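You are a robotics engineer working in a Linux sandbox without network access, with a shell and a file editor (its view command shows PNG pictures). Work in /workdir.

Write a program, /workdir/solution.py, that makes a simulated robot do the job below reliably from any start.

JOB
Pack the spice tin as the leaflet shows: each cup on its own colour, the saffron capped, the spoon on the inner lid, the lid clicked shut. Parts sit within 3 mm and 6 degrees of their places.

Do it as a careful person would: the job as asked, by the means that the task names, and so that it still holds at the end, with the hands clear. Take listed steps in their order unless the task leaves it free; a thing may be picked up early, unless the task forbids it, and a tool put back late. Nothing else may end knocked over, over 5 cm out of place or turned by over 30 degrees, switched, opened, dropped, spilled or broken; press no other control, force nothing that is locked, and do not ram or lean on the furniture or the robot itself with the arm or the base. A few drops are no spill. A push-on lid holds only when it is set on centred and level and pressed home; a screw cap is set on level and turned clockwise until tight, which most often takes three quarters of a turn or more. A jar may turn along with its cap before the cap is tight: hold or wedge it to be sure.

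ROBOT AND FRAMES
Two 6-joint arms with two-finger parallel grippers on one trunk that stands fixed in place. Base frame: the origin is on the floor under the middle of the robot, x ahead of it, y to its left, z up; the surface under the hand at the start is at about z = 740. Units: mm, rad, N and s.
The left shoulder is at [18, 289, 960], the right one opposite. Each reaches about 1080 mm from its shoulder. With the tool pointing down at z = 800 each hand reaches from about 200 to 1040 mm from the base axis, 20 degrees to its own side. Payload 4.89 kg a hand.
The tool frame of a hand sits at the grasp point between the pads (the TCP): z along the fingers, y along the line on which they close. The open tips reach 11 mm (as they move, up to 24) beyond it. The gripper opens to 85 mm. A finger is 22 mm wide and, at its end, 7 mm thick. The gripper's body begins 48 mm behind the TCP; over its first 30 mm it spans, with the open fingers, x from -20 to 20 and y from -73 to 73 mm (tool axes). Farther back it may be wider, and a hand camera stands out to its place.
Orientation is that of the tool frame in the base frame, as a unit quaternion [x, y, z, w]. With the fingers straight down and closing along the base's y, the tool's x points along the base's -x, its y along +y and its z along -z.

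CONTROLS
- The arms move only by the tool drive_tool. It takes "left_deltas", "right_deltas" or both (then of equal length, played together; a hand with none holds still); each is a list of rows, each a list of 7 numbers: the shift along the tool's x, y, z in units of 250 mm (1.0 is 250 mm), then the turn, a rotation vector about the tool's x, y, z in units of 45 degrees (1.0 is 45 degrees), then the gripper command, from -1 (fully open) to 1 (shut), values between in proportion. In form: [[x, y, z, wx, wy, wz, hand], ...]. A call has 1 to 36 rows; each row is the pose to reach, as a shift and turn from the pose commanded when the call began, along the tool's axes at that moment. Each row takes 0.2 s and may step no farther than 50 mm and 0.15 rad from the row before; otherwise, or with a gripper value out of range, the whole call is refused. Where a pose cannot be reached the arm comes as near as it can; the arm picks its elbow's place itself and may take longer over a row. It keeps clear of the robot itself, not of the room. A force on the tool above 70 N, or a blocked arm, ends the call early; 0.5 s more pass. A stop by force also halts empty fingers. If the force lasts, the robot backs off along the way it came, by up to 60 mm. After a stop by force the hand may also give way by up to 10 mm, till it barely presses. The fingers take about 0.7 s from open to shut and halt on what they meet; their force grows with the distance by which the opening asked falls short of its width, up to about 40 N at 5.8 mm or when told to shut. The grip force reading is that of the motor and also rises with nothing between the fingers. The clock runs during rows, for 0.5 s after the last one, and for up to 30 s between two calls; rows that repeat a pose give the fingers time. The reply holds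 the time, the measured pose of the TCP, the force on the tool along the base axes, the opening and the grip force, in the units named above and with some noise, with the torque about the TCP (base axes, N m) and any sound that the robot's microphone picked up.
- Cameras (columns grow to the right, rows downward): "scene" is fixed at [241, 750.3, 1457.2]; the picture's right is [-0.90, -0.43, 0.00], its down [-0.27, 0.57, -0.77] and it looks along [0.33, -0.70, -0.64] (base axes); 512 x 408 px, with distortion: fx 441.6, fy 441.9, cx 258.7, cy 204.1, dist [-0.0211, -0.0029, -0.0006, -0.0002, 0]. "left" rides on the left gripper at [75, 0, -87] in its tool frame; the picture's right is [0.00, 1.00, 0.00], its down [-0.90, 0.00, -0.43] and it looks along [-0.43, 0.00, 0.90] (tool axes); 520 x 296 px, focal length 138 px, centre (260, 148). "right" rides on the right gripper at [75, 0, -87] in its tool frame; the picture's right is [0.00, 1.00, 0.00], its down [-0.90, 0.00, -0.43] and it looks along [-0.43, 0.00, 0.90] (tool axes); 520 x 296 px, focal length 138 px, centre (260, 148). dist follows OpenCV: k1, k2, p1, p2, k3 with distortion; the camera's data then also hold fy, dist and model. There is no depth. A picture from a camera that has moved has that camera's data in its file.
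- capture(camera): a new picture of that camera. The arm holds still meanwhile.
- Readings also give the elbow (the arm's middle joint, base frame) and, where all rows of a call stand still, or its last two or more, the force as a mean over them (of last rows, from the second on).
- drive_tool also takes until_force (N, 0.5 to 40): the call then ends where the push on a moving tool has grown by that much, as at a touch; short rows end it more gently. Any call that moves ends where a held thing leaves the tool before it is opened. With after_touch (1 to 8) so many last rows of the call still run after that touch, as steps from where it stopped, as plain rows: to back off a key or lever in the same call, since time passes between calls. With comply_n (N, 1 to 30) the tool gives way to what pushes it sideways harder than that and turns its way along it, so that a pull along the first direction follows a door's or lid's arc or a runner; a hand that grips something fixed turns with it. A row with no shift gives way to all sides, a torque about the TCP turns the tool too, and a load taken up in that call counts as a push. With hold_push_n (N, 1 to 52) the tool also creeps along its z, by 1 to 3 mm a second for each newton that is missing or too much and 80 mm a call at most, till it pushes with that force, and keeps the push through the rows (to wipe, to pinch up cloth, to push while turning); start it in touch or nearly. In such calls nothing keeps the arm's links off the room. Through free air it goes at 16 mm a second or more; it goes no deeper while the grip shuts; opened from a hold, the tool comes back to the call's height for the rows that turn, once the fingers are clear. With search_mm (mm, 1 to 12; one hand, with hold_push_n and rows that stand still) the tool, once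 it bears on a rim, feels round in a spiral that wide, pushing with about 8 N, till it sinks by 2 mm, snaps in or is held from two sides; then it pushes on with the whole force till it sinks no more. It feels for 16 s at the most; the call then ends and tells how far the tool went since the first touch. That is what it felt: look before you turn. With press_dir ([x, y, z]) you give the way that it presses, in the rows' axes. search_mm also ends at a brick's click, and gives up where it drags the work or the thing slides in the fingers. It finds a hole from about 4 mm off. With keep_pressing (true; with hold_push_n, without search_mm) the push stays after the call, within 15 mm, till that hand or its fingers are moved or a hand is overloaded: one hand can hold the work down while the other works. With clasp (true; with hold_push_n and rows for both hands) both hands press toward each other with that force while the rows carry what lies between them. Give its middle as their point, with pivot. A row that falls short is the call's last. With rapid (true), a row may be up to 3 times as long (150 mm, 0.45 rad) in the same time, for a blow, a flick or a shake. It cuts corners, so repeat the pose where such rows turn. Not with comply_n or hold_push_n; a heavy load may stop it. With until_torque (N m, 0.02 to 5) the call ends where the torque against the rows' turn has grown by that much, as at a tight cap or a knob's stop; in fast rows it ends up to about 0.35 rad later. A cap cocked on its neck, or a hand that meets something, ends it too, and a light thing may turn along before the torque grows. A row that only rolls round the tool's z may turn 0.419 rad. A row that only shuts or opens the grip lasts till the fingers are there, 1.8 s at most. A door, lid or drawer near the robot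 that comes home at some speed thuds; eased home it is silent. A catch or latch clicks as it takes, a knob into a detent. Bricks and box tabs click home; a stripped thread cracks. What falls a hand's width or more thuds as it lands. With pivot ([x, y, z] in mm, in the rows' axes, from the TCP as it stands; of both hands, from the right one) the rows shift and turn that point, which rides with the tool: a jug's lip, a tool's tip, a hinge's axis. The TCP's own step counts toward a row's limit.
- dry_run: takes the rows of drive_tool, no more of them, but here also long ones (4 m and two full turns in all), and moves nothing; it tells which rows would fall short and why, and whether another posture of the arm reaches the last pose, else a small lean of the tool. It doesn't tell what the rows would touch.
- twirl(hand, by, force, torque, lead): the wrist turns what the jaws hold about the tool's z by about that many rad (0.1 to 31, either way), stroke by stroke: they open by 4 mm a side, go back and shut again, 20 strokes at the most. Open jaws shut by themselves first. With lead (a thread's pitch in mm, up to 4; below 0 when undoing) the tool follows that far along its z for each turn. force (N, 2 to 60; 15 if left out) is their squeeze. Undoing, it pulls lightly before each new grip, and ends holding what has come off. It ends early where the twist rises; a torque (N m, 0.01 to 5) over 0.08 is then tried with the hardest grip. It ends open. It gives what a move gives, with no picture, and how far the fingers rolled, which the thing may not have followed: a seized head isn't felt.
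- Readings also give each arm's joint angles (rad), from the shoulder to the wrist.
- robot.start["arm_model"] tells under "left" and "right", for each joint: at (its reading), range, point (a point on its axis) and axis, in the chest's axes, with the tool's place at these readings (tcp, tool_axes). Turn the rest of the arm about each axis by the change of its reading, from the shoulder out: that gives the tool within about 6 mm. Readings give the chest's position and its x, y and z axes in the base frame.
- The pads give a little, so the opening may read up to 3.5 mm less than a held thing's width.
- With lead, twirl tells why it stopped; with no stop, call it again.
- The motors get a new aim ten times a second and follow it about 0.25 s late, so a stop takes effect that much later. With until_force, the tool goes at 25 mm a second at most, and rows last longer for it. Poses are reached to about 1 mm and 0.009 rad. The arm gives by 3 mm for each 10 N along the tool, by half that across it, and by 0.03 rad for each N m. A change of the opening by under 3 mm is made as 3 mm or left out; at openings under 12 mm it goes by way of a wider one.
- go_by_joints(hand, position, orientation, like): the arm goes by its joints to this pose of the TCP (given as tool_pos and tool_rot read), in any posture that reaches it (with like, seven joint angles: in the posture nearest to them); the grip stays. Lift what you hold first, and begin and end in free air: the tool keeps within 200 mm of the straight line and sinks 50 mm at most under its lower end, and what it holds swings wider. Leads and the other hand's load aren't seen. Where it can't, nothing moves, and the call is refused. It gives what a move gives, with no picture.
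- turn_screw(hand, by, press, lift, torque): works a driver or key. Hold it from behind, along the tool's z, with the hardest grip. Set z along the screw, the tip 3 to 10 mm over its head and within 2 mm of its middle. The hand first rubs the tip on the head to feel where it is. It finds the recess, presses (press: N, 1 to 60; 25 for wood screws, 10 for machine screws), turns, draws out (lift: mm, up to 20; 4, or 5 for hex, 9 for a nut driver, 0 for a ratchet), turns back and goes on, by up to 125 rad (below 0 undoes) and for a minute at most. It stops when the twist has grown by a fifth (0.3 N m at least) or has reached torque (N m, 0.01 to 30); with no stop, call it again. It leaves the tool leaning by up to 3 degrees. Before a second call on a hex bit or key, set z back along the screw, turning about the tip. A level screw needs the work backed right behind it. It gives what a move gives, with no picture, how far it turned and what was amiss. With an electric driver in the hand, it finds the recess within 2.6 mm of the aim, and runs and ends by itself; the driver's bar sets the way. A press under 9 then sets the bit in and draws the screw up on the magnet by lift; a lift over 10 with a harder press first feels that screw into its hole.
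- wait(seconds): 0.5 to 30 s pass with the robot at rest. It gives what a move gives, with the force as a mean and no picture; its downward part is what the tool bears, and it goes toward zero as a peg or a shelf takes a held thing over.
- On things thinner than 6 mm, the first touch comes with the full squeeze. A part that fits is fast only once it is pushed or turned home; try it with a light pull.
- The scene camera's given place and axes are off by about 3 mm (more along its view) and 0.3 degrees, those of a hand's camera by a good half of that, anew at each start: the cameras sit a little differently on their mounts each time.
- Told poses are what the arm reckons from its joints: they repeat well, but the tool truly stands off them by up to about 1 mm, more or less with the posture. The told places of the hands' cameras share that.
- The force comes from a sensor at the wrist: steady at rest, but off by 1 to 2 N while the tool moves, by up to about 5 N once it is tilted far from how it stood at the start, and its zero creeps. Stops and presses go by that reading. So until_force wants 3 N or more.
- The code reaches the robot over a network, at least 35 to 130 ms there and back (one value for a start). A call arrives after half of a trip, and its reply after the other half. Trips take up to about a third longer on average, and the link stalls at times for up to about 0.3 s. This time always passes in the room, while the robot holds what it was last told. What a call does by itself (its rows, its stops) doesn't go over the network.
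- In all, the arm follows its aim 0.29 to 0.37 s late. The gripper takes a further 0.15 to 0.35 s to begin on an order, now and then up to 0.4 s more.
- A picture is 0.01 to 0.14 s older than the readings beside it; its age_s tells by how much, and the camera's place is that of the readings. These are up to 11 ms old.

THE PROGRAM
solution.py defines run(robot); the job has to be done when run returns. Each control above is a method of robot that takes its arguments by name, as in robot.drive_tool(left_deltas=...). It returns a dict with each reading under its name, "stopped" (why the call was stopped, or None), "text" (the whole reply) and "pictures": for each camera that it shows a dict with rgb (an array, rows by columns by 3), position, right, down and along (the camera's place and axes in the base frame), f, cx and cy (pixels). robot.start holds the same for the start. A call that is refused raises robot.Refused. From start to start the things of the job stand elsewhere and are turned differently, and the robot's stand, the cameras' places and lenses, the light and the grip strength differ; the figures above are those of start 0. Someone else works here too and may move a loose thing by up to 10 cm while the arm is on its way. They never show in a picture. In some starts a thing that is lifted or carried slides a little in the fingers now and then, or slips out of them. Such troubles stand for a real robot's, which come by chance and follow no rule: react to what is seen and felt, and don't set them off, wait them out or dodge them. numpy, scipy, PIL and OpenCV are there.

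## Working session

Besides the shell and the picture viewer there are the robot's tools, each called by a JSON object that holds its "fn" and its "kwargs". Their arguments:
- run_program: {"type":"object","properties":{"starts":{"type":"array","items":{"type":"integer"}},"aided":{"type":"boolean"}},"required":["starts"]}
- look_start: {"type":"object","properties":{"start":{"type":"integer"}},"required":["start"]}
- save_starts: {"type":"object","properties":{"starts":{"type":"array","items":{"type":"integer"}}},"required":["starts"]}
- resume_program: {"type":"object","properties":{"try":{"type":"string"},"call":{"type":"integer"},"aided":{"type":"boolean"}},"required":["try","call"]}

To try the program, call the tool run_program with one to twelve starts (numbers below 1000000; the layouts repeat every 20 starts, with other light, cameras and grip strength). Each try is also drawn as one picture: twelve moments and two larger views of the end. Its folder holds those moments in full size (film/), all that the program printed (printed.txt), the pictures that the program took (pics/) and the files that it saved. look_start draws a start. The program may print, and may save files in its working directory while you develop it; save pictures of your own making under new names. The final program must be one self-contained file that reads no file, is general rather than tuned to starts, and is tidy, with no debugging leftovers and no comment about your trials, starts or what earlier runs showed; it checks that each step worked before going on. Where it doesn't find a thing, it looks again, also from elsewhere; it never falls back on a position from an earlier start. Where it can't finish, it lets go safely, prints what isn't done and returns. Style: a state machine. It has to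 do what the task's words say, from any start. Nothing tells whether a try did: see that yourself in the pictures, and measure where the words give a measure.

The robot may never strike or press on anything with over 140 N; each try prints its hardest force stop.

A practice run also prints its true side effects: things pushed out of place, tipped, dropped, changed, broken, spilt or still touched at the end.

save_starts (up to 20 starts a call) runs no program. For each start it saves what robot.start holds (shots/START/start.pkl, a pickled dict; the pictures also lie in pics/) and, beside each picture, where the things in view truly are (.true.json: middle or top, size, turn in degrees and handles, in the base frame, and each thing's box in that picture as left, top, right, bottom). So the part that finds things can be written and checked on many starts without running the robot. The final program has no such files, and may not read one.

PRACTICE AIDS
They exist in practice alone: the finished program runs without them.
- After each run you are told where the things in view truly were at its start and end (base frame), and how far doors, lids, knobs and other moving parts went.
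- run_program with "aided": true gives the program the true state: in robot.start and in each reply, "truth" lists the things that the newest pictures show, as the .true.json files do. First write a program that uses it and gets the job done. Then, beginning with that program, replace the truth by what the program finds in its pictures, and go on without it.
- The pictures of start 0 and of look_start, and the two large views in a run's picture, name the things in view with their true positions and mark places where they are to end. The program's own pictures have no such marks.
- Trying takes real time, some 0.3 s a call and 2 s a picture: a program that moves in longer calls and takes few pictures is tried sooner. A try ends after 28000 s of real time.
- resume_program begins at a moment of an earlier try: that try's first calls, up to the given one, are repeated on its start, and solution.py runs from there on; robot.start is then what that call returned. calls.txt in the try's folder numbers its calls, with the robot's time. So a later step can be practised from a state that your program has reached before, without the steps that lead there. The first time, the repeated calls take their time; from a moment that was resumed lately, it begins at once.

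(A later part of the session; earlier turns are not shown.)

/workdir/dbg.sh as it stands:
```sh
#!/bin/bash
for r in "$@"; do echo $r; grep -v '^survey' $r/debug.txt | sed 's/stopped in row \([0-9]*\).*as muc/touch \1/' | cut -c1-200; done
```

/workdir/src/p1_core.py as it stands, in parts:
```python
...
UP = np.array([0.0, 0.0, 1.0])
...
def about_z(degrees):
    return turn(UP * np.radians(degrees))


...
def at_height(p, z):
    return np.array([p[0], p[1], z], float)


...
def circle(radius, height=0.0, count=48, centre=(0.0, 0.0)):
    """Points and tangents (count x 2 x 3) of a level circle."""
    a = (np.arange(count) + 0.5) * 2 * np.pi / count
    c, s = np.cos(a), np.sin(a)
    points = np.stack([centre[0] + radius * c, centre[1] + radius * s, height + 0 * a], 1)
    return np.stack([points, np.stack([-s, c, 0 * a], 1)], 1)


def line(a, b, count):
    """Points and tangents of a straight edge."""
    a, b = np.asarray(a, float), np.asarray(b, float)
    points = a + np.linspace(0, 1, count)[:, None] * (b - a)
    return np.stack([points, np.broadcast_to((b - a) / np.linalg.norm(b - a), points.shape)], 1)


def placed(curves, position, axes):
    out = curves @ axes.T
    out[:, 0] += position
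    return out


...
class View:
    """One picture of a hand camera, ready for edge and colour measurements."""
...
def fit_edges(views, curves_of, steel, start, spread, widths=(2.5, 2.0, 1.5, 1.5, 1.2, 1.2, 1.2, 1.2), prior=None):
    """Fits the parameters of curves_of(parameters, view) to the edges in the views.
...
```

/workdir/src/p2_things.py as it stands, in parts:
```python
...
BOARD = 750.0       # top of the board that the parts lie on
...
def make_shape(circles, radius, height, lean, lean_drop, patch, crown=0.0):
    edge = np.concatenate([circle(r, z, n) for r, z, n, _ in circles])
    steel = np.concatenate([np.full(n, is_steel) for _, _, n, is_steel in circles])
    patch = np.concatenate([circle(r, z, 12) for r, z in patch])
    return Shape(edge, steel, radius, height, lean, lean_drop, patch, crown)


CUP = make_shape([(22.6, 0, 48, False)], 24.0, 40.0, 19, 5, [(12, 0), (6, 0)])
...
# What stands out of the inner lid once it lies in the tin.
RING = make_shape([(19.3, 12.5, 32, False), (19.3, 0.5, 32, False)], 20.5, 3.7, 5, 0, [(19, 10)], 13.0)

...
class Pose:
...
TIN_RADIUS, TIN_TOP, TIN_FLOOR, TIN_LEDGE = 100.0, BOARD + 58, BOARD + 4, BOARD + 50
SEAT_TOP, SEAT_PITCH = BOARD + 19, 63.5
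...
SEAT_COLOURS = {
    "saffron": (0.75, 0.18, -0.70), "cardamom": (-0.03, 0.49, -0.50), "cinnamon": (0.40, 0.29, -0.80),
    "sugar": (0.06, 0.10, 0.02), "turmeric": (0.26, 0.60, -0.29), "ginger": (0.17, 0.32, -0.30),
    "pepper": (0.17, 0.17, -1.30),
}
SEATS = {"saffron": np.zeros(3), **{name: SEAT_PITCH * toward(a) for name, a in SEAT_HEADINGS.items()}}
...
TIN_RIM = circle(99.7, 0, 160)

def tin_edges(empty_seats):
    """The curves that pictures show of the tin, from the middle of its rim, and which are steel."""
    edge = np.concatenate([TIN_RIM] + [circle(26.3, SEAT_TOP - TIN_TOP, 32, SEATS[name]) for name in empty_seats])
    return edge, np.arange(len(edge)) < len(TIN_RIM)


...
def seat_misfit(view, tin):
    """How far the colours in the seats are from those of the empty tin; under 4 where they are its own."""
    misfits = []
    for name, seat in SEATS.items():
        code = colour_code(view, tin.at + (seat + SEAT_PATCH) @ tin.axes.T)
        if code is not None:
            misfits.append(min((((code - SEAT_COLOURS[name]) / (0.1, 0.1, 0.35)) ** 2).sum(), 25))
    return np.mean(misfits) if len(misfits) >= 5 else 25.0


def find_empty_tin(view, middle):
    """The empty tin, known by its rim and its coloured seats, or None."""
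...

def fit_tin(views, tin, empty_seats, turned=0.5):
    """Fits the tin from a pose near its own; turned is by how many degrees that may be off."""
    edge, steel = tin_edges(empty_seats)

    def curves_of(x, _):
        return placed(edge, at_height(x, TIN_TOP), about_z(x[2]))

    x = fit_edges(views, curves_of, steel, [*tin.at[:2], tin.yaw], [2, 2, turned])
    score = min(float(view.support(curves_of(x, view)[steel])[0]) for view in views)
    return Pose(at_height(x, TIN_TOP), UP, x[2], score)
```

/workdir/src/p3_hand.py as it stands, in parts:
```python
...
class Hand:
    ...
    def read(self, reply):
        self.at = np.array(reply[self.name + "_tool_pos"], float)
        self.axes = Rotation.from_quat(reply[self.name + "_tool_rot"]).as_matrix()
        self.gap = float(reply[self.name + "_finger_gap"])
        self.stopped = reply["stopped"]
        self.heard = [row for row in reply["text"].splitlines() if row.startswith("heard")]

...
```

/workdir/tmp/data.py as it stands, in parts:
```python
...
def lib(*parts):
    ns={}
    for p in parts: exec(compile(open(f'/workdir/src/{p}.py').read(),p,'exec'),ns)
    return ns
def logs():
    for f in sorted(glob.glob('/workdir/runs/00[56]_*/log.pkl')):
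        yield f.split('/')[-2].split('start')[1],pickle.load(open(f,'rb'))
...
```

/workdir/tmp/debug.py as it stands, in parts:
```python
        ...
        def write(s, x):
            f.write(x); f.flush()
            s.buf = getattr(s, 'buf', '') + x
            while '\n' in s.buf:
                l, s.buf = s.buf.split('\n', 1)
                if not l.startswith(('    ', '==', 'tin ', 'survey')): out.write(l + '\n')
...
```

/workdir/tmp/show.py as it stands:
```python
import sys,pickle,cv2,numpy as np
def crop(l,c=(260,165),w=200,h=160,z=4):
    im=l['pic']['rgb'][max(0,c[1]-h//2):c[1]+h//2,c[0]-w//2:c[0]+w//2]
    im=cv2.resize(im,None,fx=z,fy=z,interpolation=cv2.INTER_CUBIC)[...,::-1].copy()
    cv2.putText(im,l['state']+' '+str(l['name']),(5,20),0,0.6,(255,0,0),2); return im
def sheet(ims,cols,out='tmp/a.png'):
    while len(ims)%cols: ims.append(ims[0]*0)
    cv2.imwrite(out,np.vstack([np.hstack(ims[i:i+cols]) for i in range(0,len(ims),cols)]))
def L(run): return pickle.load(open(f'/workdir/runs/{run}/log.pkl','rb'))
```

View /workdir/tmp/a.png

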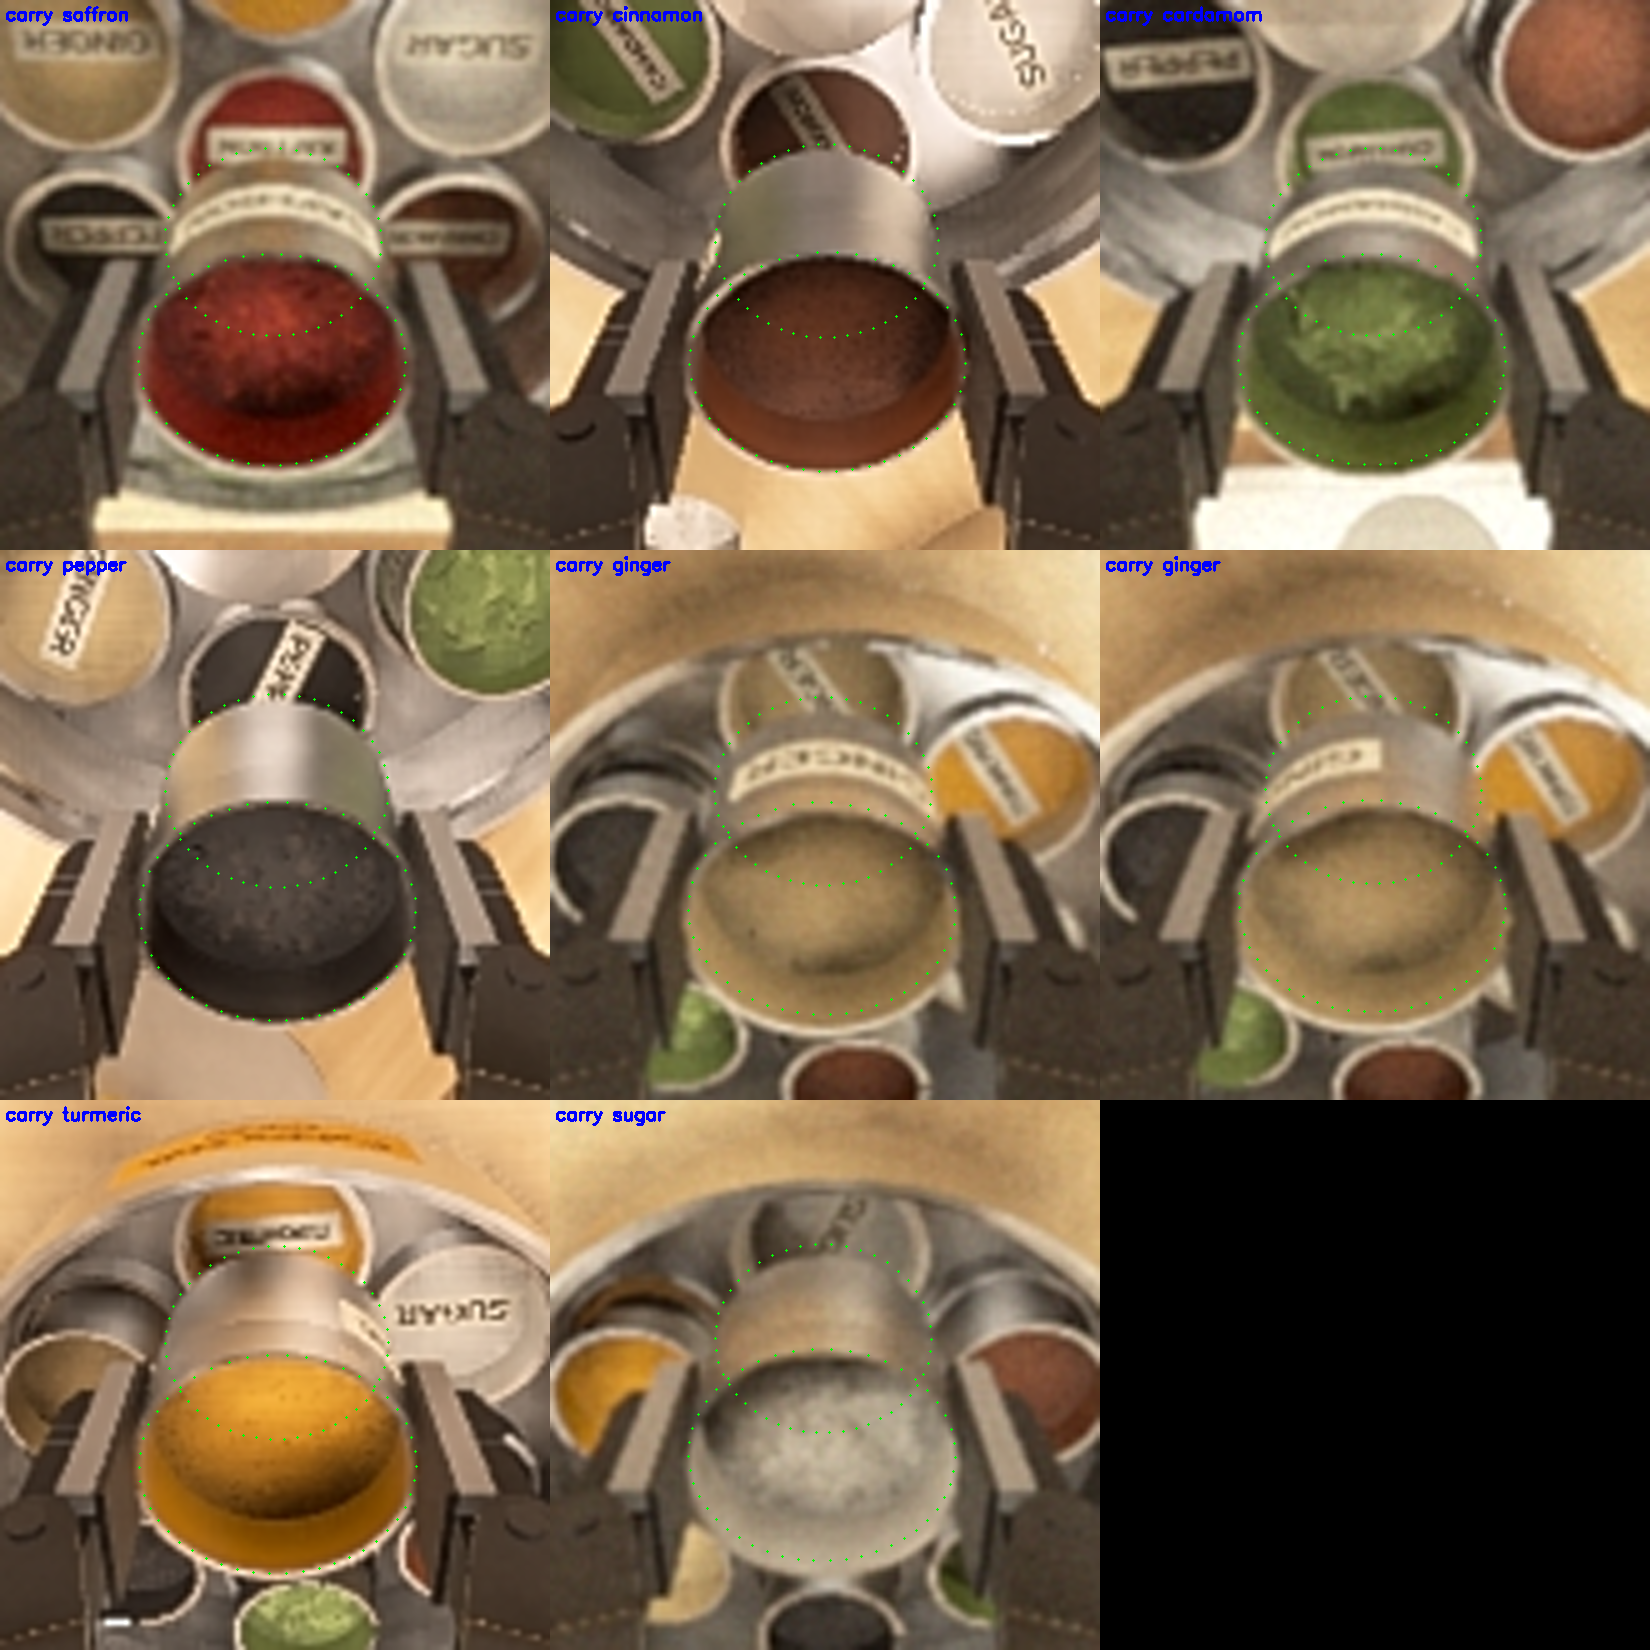

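```bash
cd /workdir && ./dbg.sh runs/011_start14 | grep -v 'there\|tin(\|seat call' | cut -c1-175
```

```text
runs/011_start14
tin [739.8 -88.6 808. ] tilt 0.0 yaw -0.1 sc 0.74 TRUE [740. -90. 779.] tilt 0 yaw -90.0 z [750.0, 808.0] [array([-0.1,  1.5, -3.1]), array([-0.7,  0.3,  1.3])]
== saffron (right) call 115 t=218 pic 50
    located [729.9  64.1 790.6] tilt 0.0 yaw 0.9 sc 0.90 TRUE [731.  63. 770.] tilt 0 yaw 93.0 z [750.0, 790.0]
    still [ 0.3  0.1  0.1  0.  -0.1] 0.70 slid [ 0.8  0.2 -0.4  0.3  0.3] 0.67
    load [ 1.1 -0.   1.8] -> [1.2 0.1 1.8] axis [0. 0.] seen at [740.  -88.8 861.8] TRUE [741. -89. 841.] tilt 0 yaw 33.0 z [821.0, 862.0]
    ! call 137 [740.8 -88.7 796.1] F [ 0.2 -0.1  0.9] Tq [30. 40. 10.] gap 48.1 stopped in row 12 (right hand): the force on the tool changed by as mu []
    fit [739.3 -88.4 794.3] tilt 0.2 yaw -90.0 sc 0.87 d [0.3 0.3 0.3] TRUE [740. -89. 774.] tilt 0 yaw 33.0 z [754.0, 794.0]
== cap (right) call 145 t=276 pic 58
    located [ 869.2 -208.7  762.5] tilt 0.0 yaw 0.4 sc 0.66 TRUE [ 870. -210.  756.] tilt 0 yaw 90.0 z [750.0, 763.0]
    still [-0.4 -0.1 -0.3 -0.   0.3] 0.78 slid [-0.  -0.1 -1.2  0.   1.2] 0.77
    load [-0.4 -0.  10.2] -> [-0.6 -0.  10. ] axis [-0.1 -0. ] seen at [739.3 -88.4 834.9] TRUE [740. -89. 829.] tilt 0 yaw 140.0 z [822.0, 836.0]
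    ! call 167 [738.3 -89.1 807.5] F [-0.2 -0.3  2. ] Tq [40. 50. 20.] gap 54.4 stopped in row 10 (right hand): the force on the tool changed by as mu []
    ! call 168 [738.9 -88.6 806. ] F [-3.  -1.5 14.6] Tq [40. 70. 20.] gap 54.4  ['heard: snap']
    press (14,) [738.9 -88.6 806. ] F [-3.  -1.5 14.6] Tq [40. 70. 20.]
    fit [739.1 -88.2 797.2] tilt 0.8 yaw -90.8 sc 0.30 d [-0.2  0.4  0.7] TRUE [740. -89. 790.] tilt 0 yaw 140.0 z [784.0, 797.0]
== cinnamon (right) call 177 t=329 pic 66
    located [ 685.  -522.3  785. ] tilt 17.6 yaw 0.3 sc 0.93 TRUE [ 686. -518.  766.] tilt 16 yaw -4.0 z [739.0, 792.0]
    still [-0.7  0.1  0.3  0.  -0.2] 0.81 slid [-1.2  0.1  1.   0.2 -0.4] 0.83
    load [-0.3 -0.   1.3] -> [-0.6  0.   1.4] axis [0.1 0. ] seen at [770.9 -34.  861. ] TRUE [772. -34. 841.] tilt 1 yaw 56.0 z [820.0, 861.0]
    ! call 200 [770.3 -33.5 796. ] F [-0.4 -0.4  0.7] Tq [ 20. -30.  10.] gap 48.1 stopped in row 13 (right hand): the force on the tool changed by as mu []
    fit [770.3 -32.5 794.3] tilt 0.5 yaw -90.5 sc 0.90 d [-0.3  1.1  0.3] TRUE [771. -33. 774.] tilt 0 yaw 56.0 z [754.0, 794.0]
== cardamom (right) call 208 t=384 pic 74
    located [615.6 308.  790.6] tilt 0.0 yaw 0.3 sc 0.94 TRUE [617. 307. 770.] tilt 0 yaw -47.0 z [750.0, 790.0]
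    still [ 0.2 -0.  -0.3  0.  -0.3] 0.58 slid [ 3.7 -0.  -4.6  0.1  3.4] 0.61
    load [-0.2  0.   1.5] -> [-0.1 -0.   1.4] axis [0.2 0. ] seen at [801.5 -89.3 861. ] TRUE [803. -90. 841.] tilt 0 yaw -52.0 z [820.0, 861.0]
    ! call 231 [802.6 -88.2 796.1] F [0.  0.6 0.5] Tq [-50.   0.  20.] gap 47.5 stopped in row 12 (right hand): the force on the tool changed by as mu []
    fit [802.8 -88.1 794.7] tilt 0.4 yaw -90.7 sc 0.85 d [0.3 0.2 0.7] TRUE [804. -89. 774.] tilt 0 yaw -52.0 z [754.0, 794.0]
== pepper (right) call 239 t=441 pic 82
    located [ 572.3 -350.1  790.1] tilt 0.0 yaw 1.4 sc 0.95 TRUE [ 573. -351.  770.] tilt 0 yaw 67.0 z [750.0, 790.0]
    still [-0.3 -0.   0.  -0.  -1.1] 0.80 slid [-0.5 -0.   0.5 -0.  -1.6] 0.81
    load [-0.1 -0.   1.9] -> [-0.3 -0.   1.9] axis [ 0.5 -0. ] seen at [ 772.6 -143.9  863.1] TRUE [ 774. -145.  843.] tilt 0 yaw 3.0 z [823.0, 864.0]
    ! call 263 [ 771.4 -143.8  796.2] F [0.2 0.  1.2] Tq [30. 20. 10.] gap 48.1 stopped in row 12 (right hand): the force on the tool changed by as mu []
    fit [ 771.1 -143.9  794.4] tilt 0.5 yaw -89.3 sc 0.91 d [-0.3 -0.5  0.4] TRUE [ 772. -145.  774.] tilt 0 yaw 2.0 z [754.0, 794.0]
== ginger (right) call 271 t=494 pic 90
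    located [591.9  48.  790.1] tilt 0.0 yaw -1.5 sc 0.81 TRUE [593.  47. 770.] tilt 0 yaw 74.0 z [750.0, 790.0]
    ! call 287 [591.7  47.9 863.9] F [0.5 0.  0.1] Tq [ 0. 80. 10.] gap 32.8 stopped in row 5 (right hand): the held thing left the tool; the comma []
ginger: the right hand was stopped: stopped in row 5 (right hand): the held thing left the tool; the commanded pose is now the measured one
== ginger (right) call 291 t=526 pic 94
    located [594.  50. 790.] tilt 0.0 yaw -1.7 sc 0.81 TRUE [595.  49. 770.] tilt 0 yaw 78.0 z [750.0, 790.0]
    still [ 0.   0.1 -1.1 -0.  -1.2] 0.60 slid [ 0.9  0.1 -2.3 -0.1 -1.6] 0.58
    load [ 0.6 -0.   1.4] -> [0.6 0.1 0.8] axis [ 0.6 -0. ] seen at [ 706.2 -145.6  863. ] TRUE [ 707. -146.  842.] tilt 0 yaw 133.0 z [822.0, 863.0]
    ! call 311 [ 709.  -143.5  795.2] F [ 0.1 -0.7  0.9] Tq [80. 30. 10.] gap 47.5 stopped in row 13 (right hand): the force on the tool changed by as mu []
    fit [ 708.2 -144.   795. ] tilt 1.9 yaw -90.9 sc 0.83 d [0.4 0.2 1. ] TRUE [ 709. -144.  774.] tilt 0 yaw 133.0 z [754.0, 794.0]
== turmeric (right) call 319 t=576 pic 102
    located [ 585.2 -123.2  790. ] tilt 0.0 yaw 1.0 sc 0.86 TRUE [ 586. -124.  770.] tilt 0 yaw -14.0 z [750.0, 790.0]
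    ! call 342 [660.6 -96.3 863.7] F [-0.3 -0.2 -0.1] Tq [ 30. -40.  10.] gap 12.1 stopped in row 4 (right hand): the held thing left the tool; the comma []
turmeric: the right hand was stopped: stopped in row 4 (right hand): the held thing left the tool; the commanded pose is now the measured one
== turmeric (right) call 346 t=618 pic 109
    located [ 603.1 -142.9  790.1] tilt 0.0 yaw 1.3 sc 0.83 TRUE [ 604. -143.  770.] tilt 0 yaw -20.0 z [750.0, 790.0]
    still [ 0.2  0.2 -0.3  0.  -0.7] 0.73 slid [ 0.6  0.1 -0.6  0.2 -1. ] 0.73
    load [-0.2  0.   1.6] -> [-0.1  0.1  1.5] axis [0.3 0. ] seen at [674.  -89.2 862. ] TRUE [675. -90. 842.] tilt 0 yaw -25.0 z [822.0, 862.0]
    ! call 374 [675.8 -90.3 795.7] F [-0.1 -0.1  0.6] Tq [ 70. -10.   0.] gap 48.1 stopped in row 13 (right hand): the force on the tool changed by as mu []
    fit [675.5 -90.2 795.1] tilt 1.7 yaw -91.5 sc 0.83 d [-0.  -1.3  1.1] TRUE [677. -91. 774.] tilt 0 yaw -25.0 z [754.0, 794.0]
== sugar (left) call 384 t=209 pic 120
    located [870.   31.6 790.2] tilt 0.0 yaw -0.7 sc 0.61 TRUE [870.  30. 770.] tilt 0 yaw -83.0 z [750.0, 790.0]
    still [ 0.2 -0.2 -1.  -0.  -1.8] 0.67 slid [-2.6  0.   2.9 -0.5 -9.3] 0.75
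    load [0.4 0.  1. ] -> [ 0.5 -0.1  0.5] axis [ 0.9 -0. ] seen at [707.1 -34.2 862.3] TRUE [707. -34. 841.] tilt 0 yaw -143.0 z [821.0, 861.0]
    ! call 405 [709.6 -34.1 795.6] F [-0.4 -0.8  1.6] Tq [-60. -60.  30.] gap 47.5 touch 12 []
    fit [708.3 -32.4 796.4] tilt 3.3 yaw -93.0 sc 0.61 d [-0.5  0.5  2.4] TRUE [709. -33. 774.] tilt 0 yaw -142.0 z [754.0, 794.0]
== inner lid (right) call 421 t=753 pic 131
    located [ 794.7 -364.   753.2] tilt 0.0 yaw 4.9 sc 0.47 TRUE [ 795. -365.  758.] tilt 0 yaw -90.0 z [750.0, 767.0]
    still [-0.4  0.2 -0.  -0.   0.1] 0.73 slid [-0.5  0.2 -0.   0.   0.2] 0.73
    load [ 0.1  0.  24.3] -> [-0.1  0.1 24.3] axis [-0. -0.] seen at [736.1 -89.1 825.2] TRUE [737. -90. 831.] tilt 0 yaw -90.0 z [822.0, 839.0]
    ! call 443 [738.8 -88.3 827.3] F [ 0.1 -0.4  0.1] Tq [130. -50.  10.] gap 40.9 touch 9 []
    fit [738.5 -88.7 802.1] tilt 0.1 yaw -91.0 sc 0.67 d [-0.2 -0.  -1.6] TRUE [739. -89. 808.] tilt 0 yaw -90.0 z [800.0, 817.0]
== spoon (right) call 451 t=804 pic 139
    located [ 569.6 -250.   768.8] tilt 0.0 yaw 344.0 sc 0.86 TRUE [ 569.8 -250.5  760. ] tilt 0 yaw -16.0 z [750.0, 769.0]
    still [-0.8  0.   0.5  0.1 -0.1] 0.95 slid [-2.1  0.1  3.2  0.1 -1.1] 0.96
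    load [35.4  0.  16.3] -> [35.   0.  16.6] axis [0.1 0.1] seen at [736.8 -87.8 849.6] TRUE [737. -88. 841.] tilt 0 yaw -90.0 z [831.0, 851.0]
    ! call 472 [ 738.1 -124.   838.1] F [ 0.5 -0.5  0.8] Tq [60. 70. 30.] gap 10.1 stopped in row 12 (right hand): the force on the tool changed by as mu []
    fit [738.5 -88.  821.6] tilt 3.5 yaw -91.3 sc 0.79 d [-0.   0.9 -1.6] TRUE [739. -89. 813.] tilt 0 yaw -90.0 z [803.0, 822.0]
== lid (left) call 488 t=867 pic 150
    located [774.1 211.2 781.3] tilt 0.0 yaw 2.7 sc 0.78 TRUE [774. 210. 779.] tilt 0 yaw -93.0 z [750.0, 808.0]
    still [-1.1  0.  -1.1 -0.1  1. ] 0.78 slid [-1.5 -0.2 -1.2 -0.3  1.4] 0.79
    load [-0.7  0.  30.5] -> [-1.2  0.  30. ] axis [-0.5 -0. ] seen at [740.  -88.5 872. ] TRUE [740. -88. 869.] tilt 0 yaw -93.0 z [840.0, 898.0]
    ! call 511 [739.1 -89.3 858.9] F [ 0.8 -0.8 -0.6] Tq [30. 30. 10.] gap 29.5 touch 21 []
    press (14,) [739.1 -89.2 858.7] F [ 0.2 -1.3 11.4] Tq [120.  30.  20.]
    press (22,) [739.6 -89.3 858.5] F [-1.5  0.  20. ] Tq [110.  40.  10.]
    ! call 514 [739.7 -89.6 852.8] F [-4.   0.4 28.3] Tq [290.  80.  90.] gap 29.5  ['heard: snap']
    press (32,) [739.7 -89.6 852.8] F [-4.   0.4 28.3] Tq [290.  80.  90.]
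    fit [740.1 -88.5 827.2] tilt 0.3 yaw -90.2 sc 0.72 d [ 0.4  0.1 -0.8] TRUE [740. -89. 825.] tilt 0 yaw -93.0 z [796.0, 854.0]
The tin is packed and shut.
```

```bash
cd /workdir && python3 - <<'E'
s=open('src/p2_things.py').read()
a=s.index('    "saffron": (0.75'); b=s.index('}\nSEATS')
s=s[:a]+'''    "saffron": (0.85, 0.22, -0.85), "cardamom": (-0.03, 0.50, -0.45), "cinnamon": (0.44, 0.33, -0.90),
    "sugar": (0.09, 0.12, -0.10), "turmeric": (0.32, 0.80, -0.50), "ginger": (0.19, 0.35, -0.40),
    "pepper": (0.18, 0.18, -1.35),
'''+s[b:]
s=s.replace('''            misfits.append(min((((code - SEAT_COLOURS[name]) / (0.1, 0.1, 0.35)) ** 2).sum(), 25))''','''            spread = np.array([0.06, 0.06, 0.3]) + np.abs(SEAT_COLOURS[name]) * (0.15, 0.2, 0.1)
            misfits.append(min((((code - SEAT_COLOURS[name]) / spread) ** 2).sum(), 25))''')
s=s.replace("under 4 where they are its own","under 6 where they are its own")
a=s.index('def fit_tin')
s=s[:a]+'''def fit_tin(views, tin, filled=None):
    """Fits the tin's rim from a pose near its own; also its yaw, if told which seats are filled."""
    edge, steel = tin_edges([]) if filled is None else tin_edges(SEATS, filled)

    def curves_of(x, _):
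        return placed(edge, at_height(x, TIN_TOP), about_z(x[2]))

    yaws = [tin.yaw] if filled is None else tin.yaw + np.arange(-28, 29, 2.0)
    yaw = max(yaws, key=lambda a: sum(view.support(curves_of([*tin.at[:2], a], view))[0] for view in views))
    x = fit_edges(views, curves_of, steel, [*tin.at[:2], yaw], [2, 2, 1e-3 if filled is None else 2])
    score = min(float(view.support(curves_of(x, view)[steel])[0]) for view in views)
    return Pose(at_height(x, TIN_TOP), UP, x[2], score)


# ------------------------------------------------------------------ the board

BOARD_HALF = np.array([185.0, 410.0])


def find_board(views, tin):
    """The board under the tin, by its four edges."""
    corners = [(*(BOARD_HALF * sign), 0) for sign in ((1, 1), (-1, 1), (-1, -1), (1, -1))]
    edge = np.concatenate([line(corners[i - 1], corners[i], 30) for i in range(4)])
    span = np.arange(-120, 121, 4.0)
    shifts = np.stack(np.meshgrid(span, span, [0.0]), -1).reshape(-1, 3)
    middles = at_height(tin.at, BOARD) + shifts
    curves = placed(edge, 0, tin.axes) + np.stack([middles, 0 * middles], 1)[:, None]
    support = sum(np.prod(view.support(curves), 0) for view in views)
    return Pose(middles[np.argmax(support)], UP, tin.yaw)


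def board_margin(board, at):
    """How far inside the board's edges a place lies."""
    return float((BOARD_HALF - np.abs((at - board.at) @ board.axes)[:2]).min())
'''
s=s.replace('''def tin_edges(empty_seats):
    """The curves that pictures show of the tin, from the middle of its rim, and which are steel."""
    edge = np.concatenate([TIN_RIM] + [circle(26.3, SEAT_TOP - TIN_TOP, 32, SEATS[name]) for name in empty_seats])
''','''def tin_edges(seats, filled=()):
    """The tin's rim and these seats (or the cups in them), from the rim's middle, and what is steel."""
    edge = np.concatenate([TIN_RIM] + [
        placed(CUP.edge, at_height(SEATS[name], TIN_FLOOR + CUP.height - TIN_TOP), np.eye(3)) if name in filled
        else circle(26.3, SEAT_TOP - TIN_TOP, 32, SEATS[name]) for name in seats])
''')
s=s.replace("RING = make_shape([(19.3, 12.5, 32, False), (19.3, 0.5, 32, False)]","RING = make_shape([(19.3, 11.5, 32, False), (19.3, -0.5, 32, False)]")
open('src/p2_things.py','w').write(s)
E
cat > tmp/t_seat2.py <<'E'
import sys; sys.path.insert(0,'tmp')
from data import *
from show import L
ns=lib('p0_head','p1_core','p2_things'); globals().update(ns)
np.set_printoptions(precision=1,suppress=True,linewidth=200)
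for r in sorted(glob.glob('runs/0[01]*')):
    r=r[5:]
    if r[:3] not in('007','008','011'): continue
    ls=[l for l in L(r) if l['state']=='find_tin'][:9]; c=at_height(ls[0]['truth']['spice tin']['centre'],TIN_TOP)
    V=[View(l['pic'],85) for l in ls]
    t=find_empty_tin(V[0],V[0].tool_at+[60,0,0])
    print(r,np.array([seat_misfit(v,Pose(c,UP,0)) for v in V]),'wrong',np.array([min(seat_misfit(v,Pose(c,UP,a)) for a in range(60,360,60)) for v in V[:3]]),t and ((t.at-c)[:2],t.yaw))
for s,LL in logs():
    ls=[l for l in LL if l['tag']=='survey']; T=ls[0]['truth']; c=at_height(T['spice tin']['centre'],TIN_TOP)
    b=find_board([View(l['pic'],85) for l in ls],Pose(c+[33,-50,0],UP,0.3)); print(s,(b.at-T['spice board']['centre'])[:2],end='; ')
E
python3 tmp/t_seat2.py
```

```text
007_start4 [0.8 0.7 0.5 0.8 0.6 0.9 0.3 0.9 0.5] wrong [7.1 7.6 7.5] (array([ 0.7, -2.4]), 0)
008_start1 [1.4 1.4 1.7 1.5 1.4 0.4 1.  0.7 1.9] wrong [10.   7.9  8.7] (array([ 2.1, -1.6]), 0)
008_start7 [1.4 0.9 0.5 1.2 0.7 0.4 0.7 0.7 2.1] wrong [5.5 6.2 6.8] (array([ 1. , -5.2]), 0)
011_start0 [0.9 1.2 0.4 1.  0.5 0.8 0.5 0.9 0.5] wrong [7.7 7.7 7.1] (array([-2.5, -0.3]), 0)
011_start11 [2.  1.6 0.7 1.8 1.1 1.9 0.7 1.9 1.1] wrong [6.2 7.4 6.5] (array([ 3.8, -1.1]), 0)
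011_start14 [0.8 1.6 0.6 1.8 1.3 1.6 0.6 1.7 1.5] wrong [8.4 8.7 7.5] (array([-3.2,  4.9]), 0)
011_start16 [1.  0.9 0.3 0.7 0.7 1.  0.4 0.8 0.8] wrong [8.2 6.9 6.9] (array([0.9, 0.3]), 0)
011_start19 [0.8 2.  0.9 2.1 1.5 2.3 0.9 1.9 1.4] wrong [6.9 6.4 7.1] (array([-1.9,  0.3]), 0)
011_start2 [0.5 1.2 0.3 1.  0.4 1.5 0.3 1.  0.4] wrong [7.3 7.9 7.2] (array([ 0.5, -1. ]), 0)
20 [-2.  2.]; 31 [ 2. -2.]; 1 [-2. -2.]; 14 [2. 2.]; 16 [-2. -2.]; 17 [-2.  2.]; 18 [2. 2.]; 19 [-2. -2.]; 22 [2. 2.]; 25 [-2.  2.]; 3 [-2. -2.]; 32 [-2. -2.]; 8 [-2. -2.]; 9 [-2.  2.]; 
```

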